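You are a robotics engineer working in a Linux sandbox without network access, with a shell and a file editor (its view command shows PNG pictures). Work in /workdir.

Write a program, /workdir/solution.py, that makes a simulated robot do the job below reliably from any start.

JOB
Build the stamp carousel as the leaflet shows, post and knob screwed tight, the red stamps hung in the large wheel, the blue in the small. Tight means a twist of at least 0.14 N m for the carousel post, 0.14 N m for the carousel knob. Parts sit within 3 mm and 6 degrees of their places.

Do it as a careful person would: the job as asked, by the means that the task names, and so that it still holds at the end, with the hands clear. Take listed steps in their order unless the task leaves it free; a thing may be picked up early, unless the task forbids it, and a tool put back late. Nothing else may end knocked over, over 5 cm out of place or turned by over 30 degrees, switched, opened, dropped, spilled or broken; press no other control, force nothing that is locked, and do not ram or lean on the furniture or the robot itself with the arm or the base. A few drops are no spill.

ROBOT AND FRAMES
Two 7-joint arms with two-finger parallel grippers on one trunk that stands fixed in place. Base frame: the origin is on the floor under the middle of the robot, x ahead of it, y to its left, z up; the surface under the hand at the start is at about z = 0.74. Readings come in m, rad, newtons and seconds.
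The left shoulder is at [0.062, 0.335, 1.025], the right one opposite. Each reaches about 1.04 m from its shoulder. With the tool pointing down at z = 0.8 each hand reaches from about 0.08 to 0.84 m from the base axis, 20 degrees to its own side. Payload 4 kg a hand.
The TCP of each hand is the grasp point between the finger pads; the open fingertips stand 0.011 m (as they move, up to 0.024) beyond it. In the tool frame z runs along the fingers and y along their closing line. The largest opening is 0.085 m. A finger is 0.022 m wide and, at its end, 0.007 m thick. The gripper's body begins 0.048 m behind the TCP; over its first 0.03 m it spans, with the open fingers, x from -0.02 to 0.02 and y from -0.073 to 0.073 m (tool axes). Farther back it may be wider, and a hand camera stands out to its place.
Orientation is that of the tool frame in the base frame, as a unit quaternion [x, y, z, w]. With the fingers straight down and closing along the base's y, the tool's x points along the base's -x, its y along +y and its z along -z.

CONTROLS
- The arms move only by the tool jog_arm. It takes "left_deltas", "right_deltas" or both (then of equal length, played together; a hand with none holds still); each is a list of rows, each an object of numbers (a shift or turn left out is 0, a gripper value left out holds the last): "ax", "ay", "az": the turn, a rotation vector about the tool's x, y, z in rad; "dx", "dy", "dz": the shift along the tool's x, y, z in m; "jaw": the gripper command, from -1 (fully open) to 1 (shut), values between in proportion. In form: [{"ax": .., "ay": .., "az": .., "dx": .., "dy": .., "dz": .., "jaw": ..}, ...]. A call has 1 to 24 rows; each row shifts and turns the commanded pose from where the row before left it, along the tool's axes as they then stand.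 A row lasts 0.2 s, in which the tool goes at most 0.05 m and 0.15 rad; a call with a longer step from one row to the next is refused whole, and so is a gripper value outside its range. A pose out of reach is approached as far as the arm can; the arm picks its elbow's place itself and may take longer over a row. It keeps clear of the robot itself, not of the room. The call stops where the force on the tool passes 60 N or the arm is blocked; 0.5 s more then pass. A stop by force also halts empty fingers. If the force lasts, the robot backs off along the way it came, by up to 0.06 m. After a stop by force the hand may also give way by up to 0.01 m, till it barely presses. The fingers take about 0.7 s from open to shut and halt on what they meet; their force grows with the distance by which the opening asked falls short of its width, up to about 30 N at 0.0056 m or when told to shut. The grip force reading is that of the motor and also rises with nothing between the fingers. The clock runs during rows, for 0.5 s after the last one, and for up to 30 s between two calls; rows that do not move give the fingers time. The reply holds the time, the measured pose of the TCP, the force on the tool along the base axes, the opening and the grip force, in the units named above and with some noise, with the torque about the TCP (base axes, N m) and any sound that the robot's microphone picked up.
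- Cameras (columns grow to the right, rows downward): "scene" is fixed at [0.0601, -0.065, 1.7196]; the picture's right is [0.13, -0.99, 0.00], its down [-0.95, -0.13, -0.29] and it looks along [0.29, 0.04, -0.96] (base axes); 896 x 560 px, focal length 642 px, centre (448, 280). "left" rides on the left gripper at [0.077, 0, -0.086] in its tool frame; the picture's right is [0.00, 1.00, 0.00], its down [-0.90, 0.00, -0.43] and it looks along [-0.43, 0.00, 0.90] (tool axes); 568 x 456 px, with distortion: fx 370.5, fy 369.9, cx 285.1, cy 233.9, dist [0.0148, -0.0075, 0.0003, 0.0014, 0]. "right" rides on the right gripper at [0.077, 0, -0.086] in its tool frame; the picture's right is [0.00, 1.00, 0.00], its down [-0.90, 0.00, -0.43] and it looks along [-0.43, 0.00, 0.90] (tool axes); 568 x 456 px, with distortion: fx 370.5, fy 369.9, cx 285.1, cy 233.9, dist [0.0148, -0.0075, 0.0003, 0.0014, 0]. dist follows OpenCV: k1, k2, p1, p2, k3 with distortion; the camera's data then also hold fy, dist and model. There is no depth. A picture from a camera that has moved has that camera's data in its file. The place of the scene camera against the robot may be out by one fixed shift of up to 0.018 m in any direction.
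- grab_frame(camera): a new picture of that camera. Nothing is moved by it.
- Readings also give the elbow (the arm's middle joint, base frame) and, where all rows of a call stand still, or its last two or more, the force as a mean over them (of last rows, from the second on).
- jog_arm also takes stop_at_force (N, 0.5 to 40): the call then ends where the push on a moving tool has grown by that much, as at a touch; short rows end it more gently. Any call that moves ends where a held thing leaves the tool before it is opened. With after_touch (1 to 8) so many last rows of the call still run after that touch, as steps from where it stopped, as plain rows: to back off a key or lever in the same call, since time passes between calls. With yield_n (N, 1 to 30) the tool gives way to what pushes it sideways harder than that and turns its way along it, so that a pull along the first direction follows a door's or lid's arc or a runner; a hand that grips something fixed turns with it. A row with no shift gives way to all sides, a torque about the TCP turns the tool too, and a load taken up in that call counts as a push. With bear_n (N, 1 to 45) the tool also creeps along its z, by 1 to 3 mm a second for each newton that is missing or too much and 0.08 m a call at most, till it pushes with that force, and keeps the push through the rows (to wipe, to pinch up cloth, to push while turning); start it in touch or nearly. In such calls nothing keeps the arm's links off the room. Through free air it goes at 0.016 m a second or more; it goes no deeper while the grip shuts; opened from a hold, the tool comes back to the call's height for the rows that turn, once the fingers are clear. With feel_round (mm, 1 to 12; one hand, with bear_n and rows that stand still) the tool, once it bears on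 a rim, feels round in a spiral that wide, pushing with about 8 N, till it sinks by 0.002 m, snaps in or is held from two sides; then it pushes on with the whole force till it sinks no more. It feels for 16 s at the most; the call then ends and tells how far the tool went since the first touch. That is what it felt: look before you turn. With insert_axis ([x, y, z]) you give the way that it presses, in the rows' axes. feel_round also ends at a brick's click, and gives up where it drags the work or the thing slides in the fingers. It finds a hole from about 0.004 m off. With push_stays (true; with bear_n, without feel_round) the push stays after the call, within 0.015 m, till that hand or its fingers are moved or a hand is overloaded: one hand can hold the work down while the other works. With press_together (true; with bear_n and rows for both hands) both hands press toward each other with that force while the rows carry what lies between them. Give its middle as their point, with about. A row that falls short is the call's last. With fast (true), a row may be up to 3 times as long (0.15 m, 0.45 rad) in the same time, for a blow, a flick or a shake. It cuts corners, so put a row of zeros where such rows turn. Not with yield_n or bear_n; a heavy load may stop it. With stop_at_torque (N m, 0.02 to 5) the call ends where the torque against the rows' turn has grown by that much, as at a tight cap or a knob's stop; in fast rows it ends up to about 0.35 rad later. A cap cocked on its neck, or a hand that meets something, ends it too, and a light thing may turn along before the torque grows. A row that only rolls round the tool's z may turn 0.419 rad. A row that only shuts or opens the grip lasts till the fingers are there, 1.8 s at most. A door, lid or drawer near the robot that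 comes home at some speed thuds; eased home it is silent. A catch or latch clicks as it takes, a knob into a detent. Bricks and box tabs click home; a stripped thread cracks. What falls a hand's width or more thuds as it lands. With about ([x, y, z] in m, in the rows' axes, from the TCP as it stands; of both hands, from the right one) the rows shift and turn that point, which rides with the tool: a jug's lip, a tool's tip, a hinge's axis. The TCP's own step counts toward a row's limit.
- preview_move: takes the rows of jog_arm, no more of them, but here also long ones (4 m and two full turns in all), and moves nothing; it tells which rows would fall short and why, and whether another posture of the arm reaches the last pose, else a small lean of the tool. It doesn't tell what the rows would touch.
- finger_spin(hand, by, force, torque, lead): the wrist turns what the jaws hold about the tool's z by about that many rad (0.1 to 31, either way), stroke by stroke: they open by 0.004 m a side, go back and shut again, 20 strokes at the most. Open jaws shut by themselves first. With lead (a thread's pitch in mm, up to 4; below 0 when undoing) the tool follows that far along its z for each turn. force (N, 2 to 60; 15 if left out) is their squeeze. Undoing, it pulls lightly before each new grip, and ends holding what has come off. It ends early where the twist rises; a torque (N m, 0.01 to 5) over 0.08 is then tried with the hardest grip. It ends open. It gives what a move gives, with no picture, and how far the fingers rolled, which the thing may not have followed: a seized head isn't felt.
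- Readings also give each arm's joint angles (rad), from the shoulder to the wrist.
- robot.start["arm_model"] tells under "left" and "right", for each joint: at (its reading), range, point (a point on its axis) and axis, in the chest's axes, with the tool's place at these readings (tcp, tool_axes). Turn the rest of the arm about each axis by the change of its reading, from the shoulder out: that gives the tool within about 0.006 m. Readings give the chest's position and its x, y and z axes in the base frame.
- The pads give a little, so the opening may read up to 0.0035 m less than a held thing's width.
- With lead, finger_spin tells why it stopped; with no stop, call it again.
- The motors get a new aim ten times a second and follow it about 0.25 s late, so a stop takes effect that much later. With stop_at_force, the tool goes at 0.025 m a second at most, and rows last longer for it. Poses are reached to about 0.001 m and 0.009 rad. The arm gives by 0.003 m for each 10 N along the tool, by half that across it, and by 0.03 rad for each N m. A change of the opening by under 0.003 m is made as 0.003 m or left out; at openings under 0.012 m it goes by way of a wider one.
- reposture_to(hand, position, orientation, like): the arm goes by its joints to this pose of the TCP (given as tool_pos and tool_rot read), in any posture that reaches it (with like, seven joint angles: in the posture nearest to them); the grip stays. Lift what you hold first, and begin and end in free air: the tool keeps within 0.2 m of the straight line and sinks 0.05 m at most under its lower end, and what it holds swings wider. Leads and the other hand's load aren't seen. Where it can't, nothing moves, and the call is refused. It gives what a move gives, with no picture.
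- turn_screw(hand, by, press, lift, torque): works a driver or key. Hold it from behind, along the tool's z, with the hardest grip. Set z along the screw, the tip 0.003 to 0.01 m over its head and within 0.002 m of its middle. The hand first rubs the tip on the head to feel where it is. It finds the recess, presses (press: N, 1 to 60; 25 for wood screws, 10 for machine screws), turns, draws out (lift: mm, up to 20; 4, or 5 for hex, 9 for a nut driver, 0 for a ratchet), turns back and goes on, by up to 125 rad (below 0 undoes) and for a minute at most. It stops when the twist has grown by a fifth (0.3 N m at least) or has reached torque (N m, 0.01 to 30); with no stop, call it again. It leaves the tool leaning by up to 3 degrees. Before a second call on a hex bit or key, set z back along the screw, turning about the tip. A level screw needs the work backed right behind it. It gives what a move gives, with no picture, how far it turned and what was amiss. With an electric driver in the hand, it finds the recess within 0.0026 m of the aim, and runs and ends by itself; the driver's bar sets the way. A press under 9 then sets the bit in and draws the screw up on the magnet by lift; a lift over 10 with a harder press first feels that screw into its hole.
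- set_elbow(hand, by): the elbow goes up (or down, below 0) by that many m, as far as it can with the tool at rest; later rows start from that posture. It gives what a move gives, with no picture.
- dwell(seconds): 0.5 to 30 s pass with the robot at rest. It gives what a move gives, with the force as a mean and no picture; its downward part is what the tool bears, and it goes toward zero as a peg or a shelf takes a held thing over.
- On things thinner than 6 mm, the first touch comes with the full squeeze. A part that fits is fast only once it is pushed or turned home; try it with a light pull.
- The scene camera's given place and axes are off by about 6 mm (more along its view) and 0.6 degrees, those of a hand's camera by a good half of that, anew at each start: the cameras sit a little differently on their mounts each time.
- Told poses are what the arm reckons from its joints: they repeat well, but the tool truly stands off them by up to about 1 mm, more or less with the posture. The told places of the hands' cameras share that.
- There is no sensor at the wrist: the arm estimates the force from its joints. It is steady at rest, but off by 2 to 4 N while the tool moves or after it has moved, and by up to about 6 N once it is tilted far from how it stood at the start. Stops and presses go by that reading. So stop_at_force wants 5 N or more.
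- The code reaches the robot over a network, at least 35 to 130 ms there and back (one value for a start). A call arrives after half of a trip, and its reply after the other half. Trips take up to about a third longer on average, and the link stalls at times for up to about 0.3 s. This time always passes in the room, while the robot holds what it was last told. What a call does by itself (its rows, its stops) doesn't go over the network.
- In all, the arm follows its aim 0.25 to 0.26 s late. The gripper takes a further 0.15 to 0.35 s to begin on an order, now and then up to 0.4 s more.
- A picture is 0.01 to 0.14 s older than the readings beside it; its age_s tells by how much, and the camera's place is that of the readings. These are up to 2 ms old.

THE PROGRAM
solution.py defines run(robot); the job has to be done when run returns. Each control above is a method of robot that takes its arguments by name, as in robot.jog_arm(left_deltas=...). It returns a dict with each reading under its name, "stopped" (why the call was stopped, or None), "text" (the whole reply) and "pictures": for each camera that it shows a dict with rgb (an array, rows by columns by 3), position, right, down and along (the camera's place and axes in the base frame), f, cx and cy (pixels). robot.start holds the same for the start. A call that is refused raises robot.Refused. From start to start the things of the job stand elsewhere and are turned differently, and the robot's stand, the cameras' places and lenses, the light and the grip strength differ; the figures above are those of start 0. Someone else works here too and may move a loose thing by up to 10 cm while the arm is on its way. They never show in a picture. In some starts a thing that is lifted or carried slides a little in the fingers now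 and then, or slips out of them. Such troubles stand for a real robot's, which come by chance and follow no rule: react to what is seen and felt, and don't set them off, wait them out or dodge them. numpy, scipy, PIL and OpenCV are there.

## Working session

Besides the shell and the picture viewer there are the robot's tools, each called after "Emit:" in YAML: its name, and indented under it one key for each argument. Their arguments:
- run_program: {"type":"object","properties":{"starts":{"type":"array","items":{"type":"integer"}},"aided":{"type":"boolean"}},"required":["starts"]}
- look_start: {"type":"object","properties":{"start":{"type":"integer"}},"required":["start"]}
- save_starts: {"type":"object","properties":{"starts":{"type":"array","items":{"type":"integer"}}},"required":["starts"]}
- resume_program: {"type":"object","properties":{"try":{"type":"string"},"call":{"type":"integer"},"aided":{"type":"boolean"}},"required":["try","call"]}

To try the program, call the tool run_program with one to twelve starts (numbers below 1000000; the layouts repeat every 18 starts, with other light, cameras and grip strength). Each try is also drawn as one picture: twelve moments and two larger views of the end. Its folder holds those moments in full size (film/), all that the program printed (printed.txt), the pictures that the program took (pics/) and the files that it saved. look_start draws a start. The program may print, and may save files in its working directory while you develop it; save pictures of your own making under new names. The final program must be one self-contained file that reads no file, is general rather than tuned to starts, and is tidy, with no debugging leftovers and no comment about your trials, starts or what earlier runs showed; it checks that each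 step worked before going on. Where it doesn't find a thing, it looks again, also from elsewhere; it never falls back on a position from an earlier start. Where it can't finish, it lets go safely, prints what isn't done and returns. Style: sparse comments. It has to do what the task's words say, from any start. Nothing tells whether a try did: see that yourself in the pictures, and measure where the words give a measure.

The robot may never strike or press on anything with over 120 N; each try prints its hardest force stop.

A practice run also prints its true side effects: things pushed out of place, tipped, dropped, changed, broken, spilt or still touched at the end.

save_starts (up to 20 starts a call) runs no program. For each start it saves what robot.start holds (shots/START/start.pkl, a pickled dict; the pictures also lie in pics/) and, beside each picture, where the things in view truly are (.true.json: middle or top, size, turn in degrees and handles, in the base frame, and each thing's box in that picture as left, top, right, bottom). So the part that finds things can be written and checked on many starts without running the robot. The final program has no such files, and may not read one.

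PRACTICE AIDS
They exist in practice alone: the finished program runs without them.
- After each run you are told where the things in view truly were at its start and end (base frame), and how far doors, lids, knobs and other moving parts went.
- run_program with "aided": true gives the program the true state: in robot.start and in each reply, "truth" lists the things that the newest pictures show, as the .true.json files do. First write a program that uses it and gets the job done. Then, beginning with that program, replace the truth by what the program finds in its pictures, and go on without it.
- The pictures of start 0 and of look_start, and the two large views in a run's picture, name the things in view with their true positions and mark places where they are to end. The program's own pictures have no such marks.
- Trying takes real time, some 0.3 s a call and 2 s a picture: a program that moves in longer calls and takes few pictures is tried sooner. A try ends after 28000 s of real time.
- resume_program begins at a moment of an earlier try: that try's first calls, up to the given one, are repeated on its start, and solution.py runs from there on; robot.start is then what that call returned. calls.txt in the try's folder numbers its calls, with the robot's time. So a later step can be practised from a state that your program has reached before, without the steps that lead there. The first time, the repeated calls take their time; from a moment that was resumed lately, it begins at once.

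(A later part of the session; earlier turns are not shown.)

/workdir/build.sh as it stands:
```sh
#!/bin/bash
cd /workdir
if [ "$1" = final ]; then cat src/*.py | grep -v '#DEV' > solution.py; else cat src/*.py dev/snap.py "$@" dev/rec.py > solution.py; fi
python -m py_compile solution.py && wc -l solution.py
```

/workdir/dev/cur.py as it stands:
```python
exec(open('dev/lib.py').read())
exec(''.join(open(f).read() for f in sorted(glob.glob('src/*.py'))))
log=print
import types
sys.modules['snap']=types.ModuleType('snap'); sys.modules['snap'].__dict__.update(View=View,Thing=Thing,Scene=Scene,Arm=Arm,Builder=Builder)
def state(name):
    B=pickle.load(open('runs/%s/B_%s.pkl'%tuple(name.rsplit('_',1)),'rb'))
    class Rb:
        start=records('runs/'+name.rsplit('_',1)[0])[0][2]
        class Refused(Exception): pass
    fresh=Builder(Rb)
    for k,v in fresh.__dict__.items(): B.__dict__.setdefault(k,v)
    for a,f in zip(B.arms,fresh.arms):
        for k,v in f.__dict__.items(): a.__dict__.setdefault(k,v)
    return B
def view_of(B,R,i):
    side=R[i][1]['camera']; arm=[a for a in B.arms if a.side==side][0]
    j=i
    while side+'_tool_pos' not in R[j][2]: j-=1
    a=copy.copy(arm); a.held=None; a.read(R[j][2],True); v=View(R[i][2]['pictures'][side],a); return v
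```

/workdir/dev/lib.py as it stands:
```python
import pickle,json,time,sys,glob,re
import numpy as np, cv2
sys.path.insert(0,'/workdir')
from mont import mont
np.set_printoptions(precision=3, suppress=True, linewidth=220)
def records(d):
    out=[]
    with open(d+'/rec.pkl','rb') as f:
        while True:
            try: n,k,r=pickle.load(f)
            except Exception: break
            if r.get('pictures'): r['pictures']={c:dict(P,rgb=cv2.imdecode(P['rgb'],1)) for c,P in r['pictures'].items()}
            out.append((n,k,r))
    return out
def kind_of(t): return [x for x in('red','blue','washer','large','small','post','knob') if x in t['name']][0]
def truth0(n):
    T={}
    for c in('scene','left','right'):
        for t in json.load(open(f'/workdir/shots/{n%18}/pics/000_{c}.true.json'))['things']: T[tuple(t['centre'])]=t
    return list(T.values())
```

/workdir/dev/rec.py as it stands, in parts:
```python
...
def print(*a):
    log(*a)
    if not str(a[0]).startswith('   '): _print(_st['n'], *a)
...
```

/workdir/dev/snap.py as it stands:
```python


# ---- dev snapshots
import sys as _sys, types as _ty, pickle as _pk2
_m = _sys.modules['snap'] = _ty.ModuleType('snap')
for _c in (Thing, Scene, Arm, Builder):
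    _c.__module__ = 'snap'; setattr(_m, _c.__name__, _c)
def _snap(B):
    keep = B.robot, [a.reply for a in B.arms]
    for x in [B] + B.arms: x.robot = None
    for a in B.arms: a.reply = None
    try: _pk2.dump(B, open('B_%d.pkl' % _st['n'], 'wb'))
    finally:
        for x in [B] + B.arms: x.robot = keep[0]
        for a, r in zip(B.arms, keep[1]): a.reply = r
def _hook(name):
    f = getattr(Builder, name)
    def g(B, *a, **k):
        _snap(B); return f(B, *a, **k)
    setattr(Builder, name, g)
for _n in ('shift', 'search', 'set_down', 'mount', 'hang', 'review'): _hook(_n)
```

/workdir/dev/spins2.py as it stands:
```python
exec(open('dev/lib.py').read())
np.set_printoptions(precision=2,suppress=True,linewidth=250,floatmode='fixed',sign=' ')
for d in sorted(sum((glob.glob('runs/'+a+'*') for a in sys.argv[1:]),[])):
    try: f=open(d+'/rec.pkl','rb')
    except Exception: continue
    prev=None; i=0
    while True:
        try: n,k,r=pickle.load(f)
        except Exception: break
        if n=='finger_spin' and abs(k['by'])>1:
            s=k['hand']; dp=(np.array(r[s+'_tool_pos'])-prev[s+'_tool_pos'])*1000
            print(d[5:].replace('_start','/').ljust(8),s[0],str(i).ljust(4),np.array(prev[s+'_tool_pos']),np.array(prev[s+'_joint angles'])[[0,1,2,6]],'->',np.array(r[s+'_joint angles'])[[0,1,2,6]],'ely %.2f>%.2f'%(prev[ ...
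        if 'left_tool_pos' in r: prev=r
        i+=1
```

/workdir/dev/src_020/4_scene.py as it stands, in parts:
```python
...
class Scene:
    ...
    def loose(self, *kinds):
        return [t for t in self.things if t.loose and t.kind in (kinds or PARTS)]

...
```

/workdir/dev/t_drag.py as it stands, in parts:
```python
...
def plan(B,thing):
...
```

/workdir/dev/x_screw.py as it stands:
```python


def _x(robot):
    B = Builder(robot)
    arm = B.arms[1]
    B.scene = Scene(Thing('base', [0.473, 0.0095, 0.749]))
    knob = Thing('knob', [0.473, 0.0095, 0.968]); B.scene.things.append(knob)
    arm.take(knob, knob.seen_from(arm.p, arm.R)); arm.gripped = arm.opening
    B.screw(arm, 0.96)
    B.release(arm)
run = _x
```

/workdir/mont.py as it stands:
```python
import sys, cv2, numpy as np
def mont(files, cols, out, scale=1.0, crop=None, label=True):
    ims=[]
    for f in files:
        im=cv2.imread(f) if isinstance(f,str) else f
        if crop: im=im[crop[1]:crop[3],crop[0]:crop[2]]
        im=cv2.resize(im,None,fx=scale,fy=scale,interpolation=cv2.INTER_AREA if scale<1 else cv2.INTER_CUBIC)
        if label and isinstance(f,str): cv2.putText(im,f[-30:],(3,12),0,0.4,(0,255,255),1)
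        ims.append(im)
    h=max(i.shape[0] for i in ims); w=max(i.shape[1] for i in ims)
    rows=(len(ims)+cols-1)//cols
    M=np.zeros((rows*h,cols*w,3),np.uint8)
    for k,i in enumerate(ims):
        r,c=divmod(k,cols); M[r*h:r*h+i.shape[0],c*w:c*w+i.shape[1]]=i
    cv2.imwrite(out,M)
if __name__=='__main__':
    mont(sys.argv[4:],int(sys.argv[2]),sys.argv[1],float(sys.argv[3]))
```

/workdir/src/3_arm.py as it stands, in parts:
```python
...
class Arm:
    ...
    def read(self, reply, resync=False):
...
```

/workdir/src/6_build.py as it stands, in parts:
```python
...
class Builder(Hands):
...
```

Emit:
resume_program:
  try: "020_start119"
  call: 366
  aided: true

```text
start 119: the program crashed; ended at 689 s after 0 calls; force stops 0; side effects: carousel knob is still touched; picture: runs/026_start119/film.png
truly, at the start (base frame, m): brass washer middle [0.488, -0.135, 0.759], turned -90.0 degrees; large wheel middle [0.521, 0.22, 0.76], turned -90.0 degrees; red knob stamp middle [0.349, 0.307, 0.78], turned -61.0 degrees; red knob stamp middle [0.316, 0.202, 0.78], turned 138.0 degrees; red knob stamp middle [0.356, 0.043, 0.78], turned 99.0 degrees; red knob stamp middle [0.415, 0.274, 0.78], turned -90.0 degrees; red knob stamp middle [0.593, 0.088, 0.78], turned -113.0 degrees; red knob stamp middle [0.376, -0.1, 0.78], turned 0.0 degrees; brass washer middle [0.428, -0.135, 0.759], turned -90.0 degrees; small wheel middle [0.533, -0.225, 0.76], turned -90.0 degrees; blue knob stamp middle [0.381, -0.22, 0.78], turned -161.0 degrees; blue knob stamp middle [0.4, -0.274, 0.78], turned -52.0 degrees; blue knob stamp middle [0.37, -0.145, 0.78], turned -3.0 degrees; blue knob stamp middle [0.447, -0.179, 0.78], turned 47.0 degrees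; carousel post middle [0.563, -0.13, 0.806], turned 90.0 degrees; carousel knob middle [0.305, -0.048, 0.765], turned 29.0 degrees
truly, at the end (base frame, m): large wheel middle [0.473, 0.01, 0.845], turned -89.0 degrees; red knob stamp middle [0.471, 0.069, 0.826], turned -45.0 degrees; red knob stamp middle [0.422, -0.022, 0.826], turned -161.0 degrees; red knob stamp middle [0.526, -0.019, 0.826], turned 116.0 degrees; red knob stamp middle [0.421, 0.038, 0.826], turned -29.0 degrees; red knob stamp middle [0.524, 0.04, 0.826], turned 159.0 degrees; red knob stamp middle [0.476, -0.05, 0.826], turned 15.0 degrees; small wheel middle [0.473, 0.009, 0.948], turned -91.0 degrees; blue knob stamp middle [0.436, 0.009, 0.929], turned -162.0 degrees; blue knob stamp middle [0.473, -0.029, 0.929], turned -55.0 degrees; blue knob stamp middle [0.474, 0.046, 0.929], turned -37.0 degrees; blue knob stamp middle [0.511, 0.008, 0.929], turned -148.0 degrees; carousel post middle [0.473, 0.01, 0.914], turned 86.0 degrees; carousel knob middle [0.473, 0.01, 0.984], turned 99.0 degrees; carousel foot middle [0.473, 0.01, 0.808], turned -90.0 degrees; carousel board middle [0.453, 0.01, 0.753], turned -90.0 degrees
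Traceback (most recent call last):
  File "solution.py", line 1703, in run
    _run(r)
    ~~~~^^^
  File "solution.py", line 1661, in _x
    B = Builder(robot)
  File "solution.py", line 1306, in __init__
    super().__init__(robot)
    ~~~~~~~~~~~~~~~~^^^^^^^
  File "solution.py", line 831, in __init__
    self.arms = [Arm(robot, 'left'), Arm(robot, 'right')]
                 ~~~^^^^^^^^^^^^^^^
  File "solution.py", line 508, in __init__
    camera = robot.start['pictures'][side]
             ~~~~~~~~~~~~~~~~~~~~~~~^^^^^^
KeyError: 'left'
```

```bash
cd /workdir && python - <<'E'
s=open('dev/x_screw.py').read()
s=s.replace("    B = Builder(robot)\n","    robot.start = dict(robot.start, pictures={c: robot.grab_frame(camera=c)['pictures'][c] for c in ('left', 'right')})\n    B = Builder(robot)\n")
open('dev/x_screw.py','w').write(s)
E
./build.sh dev/x_screw.py
```

```text
1705 solution.py
```

Emit:
resume_program:
  try: "020_start119"
  call: 366
  aided: true

```text
start 119: the program ran to its end; ended at 901 s after 31 calls; force stops 0; side effects: none; picture: runs/027_start119/film.png
truly, at the start (base frame, m): brass washer middle [0.488, -0.135, 0.759], turned -90.0 degrees; large wheel middle [0.521, 0.22, 0.76], turned -90.0 degrees; red knob stamp middle [0.349, 0.307, 0.78], turned -61.0 degrees; red knob stamp middle [0.316, 0.202, 0.78], turned 138.0 degrees; red knob stamp middle [0.356, 0.043, 0.78], turned 99.0 degrees; red knob stamp middle [0.415, 0.274, 0.78], turned -90.0 degrees; red knob stamp middle [0.593, 0.088, 0.78], turned -113.0 degrees; red knob stamp middle [0.376, -0.1, 0.78], turned 0.0 degrees; brass washer middle [0.428, -0.135, 0.759], turned -90.0 degrees; small wheel middle [0.533, -0.225, 0.76], turned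 -90.0 degrees; blue knob stamp middle [0.381, -0.22, 0.78], turned -161.0 degrees; blue knob stamp middle [0.4, -0.274, 0.78], turned -52.0 degrees; blue knob stamp middle [0.37, -0.145, 0.78], turned -3.0 degrees; blue knob stamp middle [0.447, -0.179, 0.78], turned 47.0 degrees; carousel post middle [0.563, -0.13, 0.806], turned 90.0 degrees; carousel knob middle [0.305, -0.048, 0.765], turned 29.0 degrees
truly, at the end (base frame, m): large wheel middle [0.473, 0.01, 0.845], turned -89.0 degrees; red knob stamp middle [0.472, 0.069, 0.826], turned -45.0 degrees; red knob stamp middle [0.422, -0.022, 0.826], turned -161.0 degrees; red knob stamp middle [0.526, -0.019, 0.826], turned 116.0 degrees; red knob stamp middle [0.421, 0.038, 0.826], turned -29.0 degrees; red knob stamp middle [0.524, 0.04, 0.826], turned 159.0 degrees; red knob stamp middle [0.475, -0.05, 0.826], turned 15.0 degrees; small wheel middle [0.473, 0.009, 0.948], turned -90.0 degrees; blue knob stamp middle [0.436, 0.009, 0.929], turned -162.0 degrees; blue knob stamp middle [0.473, -0.029, 0.929], turned -55.0 degrees; blue knob stamp middle [0.474, 0.046, 0.929], turned -36.0 degrees; blue knob stamp middle [0.511, 0.009, 0.929], turned -148.0 degrees; carousel post middle [0.473, 0.01, 0.914], turned 86.0 degrees; carousel knob middle [0.473, 0.01, 0.977], turned 101.0 degrees; carousel foot middle [0.473, 0.01, 0.808], turned -90.0 degrees; carousel board middle [0.453, 0.01, 0.753], turned -90.0 degrees
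real 384 cpu 1
```

```bash
cd /workdir; python dev/spins2.py 027 | cut -c1-170; grep -v -e 'fingers rolled' -e strokes runs/027_start119/log.txt | cut -c1-150 | tail -8; python - <<'E'
exec(open('dev/lib.py').read())
R=records('runs/027_start119')
print([(n[:3],round(r['real'],1)) for n,k,r in R[1:]])
print([np.round(np.array(r['right_tool_pos'])*1000-[473,9.5,1000],1).tolist() for n,k,r in R[1:] if n=='jog_arm'])
E
```

```text
027/119  r 3    [ 0.47  0.01  1.01] [ 0.39  0.64 -0.57  0.32] -> [ 0.70  0.57  0.02 -1.49] ely -0.24>-0.19 2.0/2 xy 0.8 z -3.2 t8
027/119  r 5    [ 0.47  0.01  1.01] [ 0.34  0.65 -0.66  1.23] -> [ 0.74  0.56  0.10 -1.45] ely -0.25>-0.18 3.0/2 xy 0.7 z -0.1 t9
027/119  r 7    [ 0.47  0.01  1.01] [ 0.38  0.64 -0.58  1.27] -> [ 0.75  0.57  0.12 -1.44] ely -0.24>-0.18 3.0/2 xy 0.8 z -0.2 t9
027/119  r 9    [ 0.47  0.01  1.01] [ 0.39  0.64 -0.57  1.27] -> [ 0.76  0.57  0.13 -1.45] ely -0.24>-0.18 3.0/2 xy 0.1 z -0.5 t9
027/119  r 11   [ 0.47  0.01  1.01] [ 0.40  0.63 -0.56  1.27] -> [ 0.76  0.57  0.13 -1.43] ely -0.24>-0.18 3.0/2 xy 1.0 z -0.5 t9
027/119  r 13   [ 0.47  0.01  1.01] [ 0.40  0.63 -0.55  1.28] -> [ 0.77  0.57  0.14 -1.44] ely -0.24>-0.18 3.0/2 xy 1.9 z -0.7 t9
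027/119  r 15   [ 0.47  0.01  1.00] [ 0.41  0.63 -0.54  1.27] -> [ 0.77  0.57  0.15 -1.43] ely -0.24>-0.17 3.0/2 xy 1.1 z -0.4 t9
027/119  r 17   [ 0.47  0.01  1.00] [ 0.40  0.63 -0.54  1.28] -> [ 0.77  0.57  0.15 -1.43] ely -0.24>-0.18 3.0/2 xy 0.4 z -0.2 t9
027/119  r 19   [ 0.47  0.01  1.00] [ 0.41  0.63 -0.54  1.28] -> [ 0.77  0.57  0.16 -1.44] ely -0.24>-0.17 3.0/2 xy 1.0 z -0.6 t9
027/119  r 21   [ 0.47  0.01  1.00] [ 0.41  0.63 -0.54  1.28] -> [ 0.78  0.57  0.16 -1.43] ely -0.24>-0.17 3.0/2 xy 0.9 z -0.2 t9
027/119  r 23   [ 0.47  0.01  1.00] [ 0.40  0.63 -0.54  1.29] -> [ 0.77  0.57  0.16 -1.42] ely -0.24>-0.17 3.0/2 xy 0.6 z 0.0 t9
027/119  r 25   [ 0.47  0.01  1.00] [ 0.41  0.63 -0.53  1.28] -> [ 0.77  0.57  0.16 -1.43] ely -0.24>-0.17 3.0/2 xy 0.9 z -0.5 t9
027/119  r 27   [ 0.47  0.01  1.00] [ 0.41  0.63 -0.53  1.28] -> [ 0.59  0.58 -0.18 -0.09] ely -0.24>-0.21 2.4/3 xy 0.3 z -0.3 t16
  15  786    spun 3.002 2 [0.474 0.009 1.004] 0.0439 None
  17  800    spun 3.002 2 [0.473 0.009 1.004] 0.0439 None
  19  815    spun 3.002 2 [0.473 0.01  1.003] 0.0439 None
  21  830    spun 3.002 2 [0.473 0.009 1.002] 0.0439 None
  23  844    spun 3.002 2 [0.473 0.009 1.002] 0.0439 None
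  25  859    spun 3.002 2 [0.473 0.009 1.001] 0.0439 None
  27  882    spun 2.391 3 [0.473 0.009 1.001] 0.0439 the twist at the wrist rose to the torque asked for
  29  898    spun 0.035 2 [0.473 0.01  1.002] 0.0439 the twist at the wrist rose to the torque asked for
[('gra', 1.3), ('gra', 1.2), ('fin', 15.6), ('jog', 3.8), ('fin', 22.5), ('jog', 5.4), ('fin', 26.7), ('jog', 6.7), ('fin', 24.8), ('jog', 6.6), ('fin', 29.6), ('jog', 6.3), ('fin', 22.3), ('jog', 5.7), ('fin', 19.8), ('jog', 4.6), ('fin', 22.4), ('jog', 4.7), ('fin', 19.2), ('jog', 4.6), ('fin', 19.5), ('jog', 4.2), ('fin', 17.4), ('jog', 4.7), ('fin', 23.6), ('jog', 5.2), ('fin', 28.9), ('jog', 2.8), ('fin', 21.7), ('jog', 0.9), ('jog', 1.2)]
[[-0.4, -0.7, 7.3], [0.1, -0.4, 7.0], [0.4, 0.1, 5.9], [-0.5, -0.1, 5.7], [0.6, -0.9, 5.4], [0.1, 0.6, 4.4], [0.2, -0.5, 4.1], [0.4, -0.4, 3.6], [0.3, 0.6, 2.5], [0.2, -0.6, 1.5], [0.1, 0.3, 1.6], [0.1, -0.5, 1.2], [-0.2, 0.2, 1.1], [-0.1, 0.7, 1.6], [-0.6, 0.7, 41.4]]
```

```bash
cd /workdir && cat > /tmp/t115.py <<'E'
__name__='x'
exec(open('dev/t_drag.py').read())
B=state('020_start115_444'); 
for t in B.scene.loose(): print(t.kind,t.o,np.degrees(t.tilt))
t=[t for t in B.scene.loose('blue') if t.tilt>0.5][0]; print('blue',t.o,t.axis); plan(B,t)
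B=state('016_start15_426'); t=[t for t in B.scene.loose('red')][0]; print('red',t.o,t.axis); plan(B,t)
B=state('016_start15_374'); t=[t for t in B.scene.loose('red') if t.tilt>1][0]; print('red',t.o,t.axis); plan(B,t)
B=state('016_start3_951'); t=[t for t in B.scene.loose('blue')][0]; print('blue',t.o,t.axis); plan(B,t)
E
python /tmp/t115.py 2>&1 | cut -c1-160 | tail -40;  grep -v '   try' runs/020_start115/log.txt | cut -c1-200 | grep -v -e '   slot' -e 'no way' -e '   track' | awk '$1>=405 && $1<=500' | head -60
```

```text
knob [ 0.304 -0.177  0.749] 0.0
blue [0.606 0.103 0.749] 68.48310232524399
blue [0.606 0.103 0.749] [ 0.93  -0.024  0.367]
  travel left [ 0.616  0.103  0.843 -0.026  0.2  ] route True opening 0.036000000000000004 n then 1
       [ 0.616  0.103  0.769 -0.026  0.2  ]
      room 0.00638162695573935
  0.9s
red [ 0.408 -0.21   0.765] [-0.236  0.969 -0.072]
  travel right [ 0.394 -0.176  0.847 -1.724  0.2  ] route True opening 0.03690054811546062 n then 5
       [ 0.396 -0.162  0.778 -1.724  0.2  ]
       [ 0.396 -0.162  0.853 -1.724  0.2  ]
       [ 0.326 -0.232  0.853 -1.724  0.2  ]
       [ 0.326 -0.232  0.778 -1.724  0.2  ]
       [ 0.324 -0.246  0.847 -1.724  0.2  ]
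      room 0.004166660278224056
  14.9s
red [ 0.404 -0.18   0.765] [-0.305  0.95  -0.076]
  travel right [ 0.395 -0.168  0.848 -1.653  0.2  ] route True opening 0.04693121052927475 n then 5
       [ 0.396 -0.154  0.779 -1.653  0.2  ]
       [ 0.396 -0.154  0.804 -1.653  0.2  ]
       [ 0.304 -0.246  0.804 -1.653  0.2  ]
       [ 0.304 -0.246  0.779 -1.653  0.2  ]
       [ 0.303 -0.26   0.848 -1.653  0.2  ]
      room 0.006113585211460307
  15.0s
blue [ 0.704 -0.025  0.75 ] [ 0.312  0.95  -0.002]
  travel right [ 0.671  0.     0.832 -3.067  0.4  ] route True opening 0.07616395998224162 n then 5
       [ 0.699  0.003  0.768 -3.067  0.4  ]
       [ 0.699  0.003  0.793 -3.067  0.4  ]
       [ 0.626 -0.173  0.793 -3.067  0.4  ]
       [ 0.626 -0.173  0.777 -3.067  0.4  ]
       [ 0.599 -0.175  0.841 -3.067  0.4  ]
      room 0.0060361059134343325
  8.8s
 405  702 pick blue left [ 0.403 -0.156  0.819  0.524 -0.   ] room 0.03 22
 406  702    sight [0.485 0.802 0.   ] 0.78 1.0
 408  704    sight [0.152 0.312 0.   ] 0.84 1.0
 410  706    grip 0.0216 [-0.724  0.    70.697] [-0.148  0.346 -0.001] 0.77
 412  707    hold [0.026 0.06  0.   ] 0.0 [0.81 0.81 0.81 0.2  0.15 0.76 0.81 0.81] 0.5
 415  716       | heard: thud
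 416  718       short left [ 0.548  0.107  0.983  0.418 -0.001] [55.543 -3.215 -9.395] [-0.3, -0.5, -1.0] 
 416  718 Trouble: the blue stamp slipped out of the fingers.
 416  718 search 0 ['blue'] [0.604 0.104 0.952]
 434  730 inspected blue [0.606 0.103 0.749] [ 0.93  -0.024  0.367] 68.48310232524399 0.7434212524484873
 434  730 Trouble: no hand can get at the blue stamp.
 435  737 search 0 [] [0.653 0.102 0.767]
 453  748 inspected blue [0.606 0.103 0.749] [ 0.93  -0.018  0.368] 68.43485794927948 0.7425796999168326
 453  748 Trouble: no hand can get at the blue stamp.
 454  759 search 0 [] [0.653 0.102 0.767]
 472  770 inspected blue [0.606 0.103 0.749] [ 0.931 -0.02   0.365] 68.58628954196467 0.7258807427062482
 472  770 Trouble: no hand can get at the blue stamp.
 473  780 search 0 [] [0.653 0.102 0.768]
 491  791 inspected blue [0.606 0.103 0.749] [ 0.935 -0.021  0.355] 69.2325003189862 0.7440357055939815
 493  795 pick blue left [ 0.616  0.103  0.769 -0.023  0.2  ] room 0.0063 1
 494  795    sight [ 0.111 -0.387  0.   ] 0.6 0.86
 496  800    sight [0. 0. 0.] 0.0 0
 496  800 Trouble: the blue stamp is not where it was.
 497  803 search 0 ['blue'] [0.653 0.102 0.767]
 497  803 search 1 ['blue'] [0.653 0.102 0.767]
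 497  803 search 2 ['blue'] [0.653 0.102 0.767]
 499  809       short left [ 0.582  0.169  0.939  2.61  -0.2  ] [ 1.977 -1.045  0.5  ] [-0.6, -0.7, 0.2] 
```

```bash
cd /workdir && ./build.sh
```

```text
1693 solution.py
```

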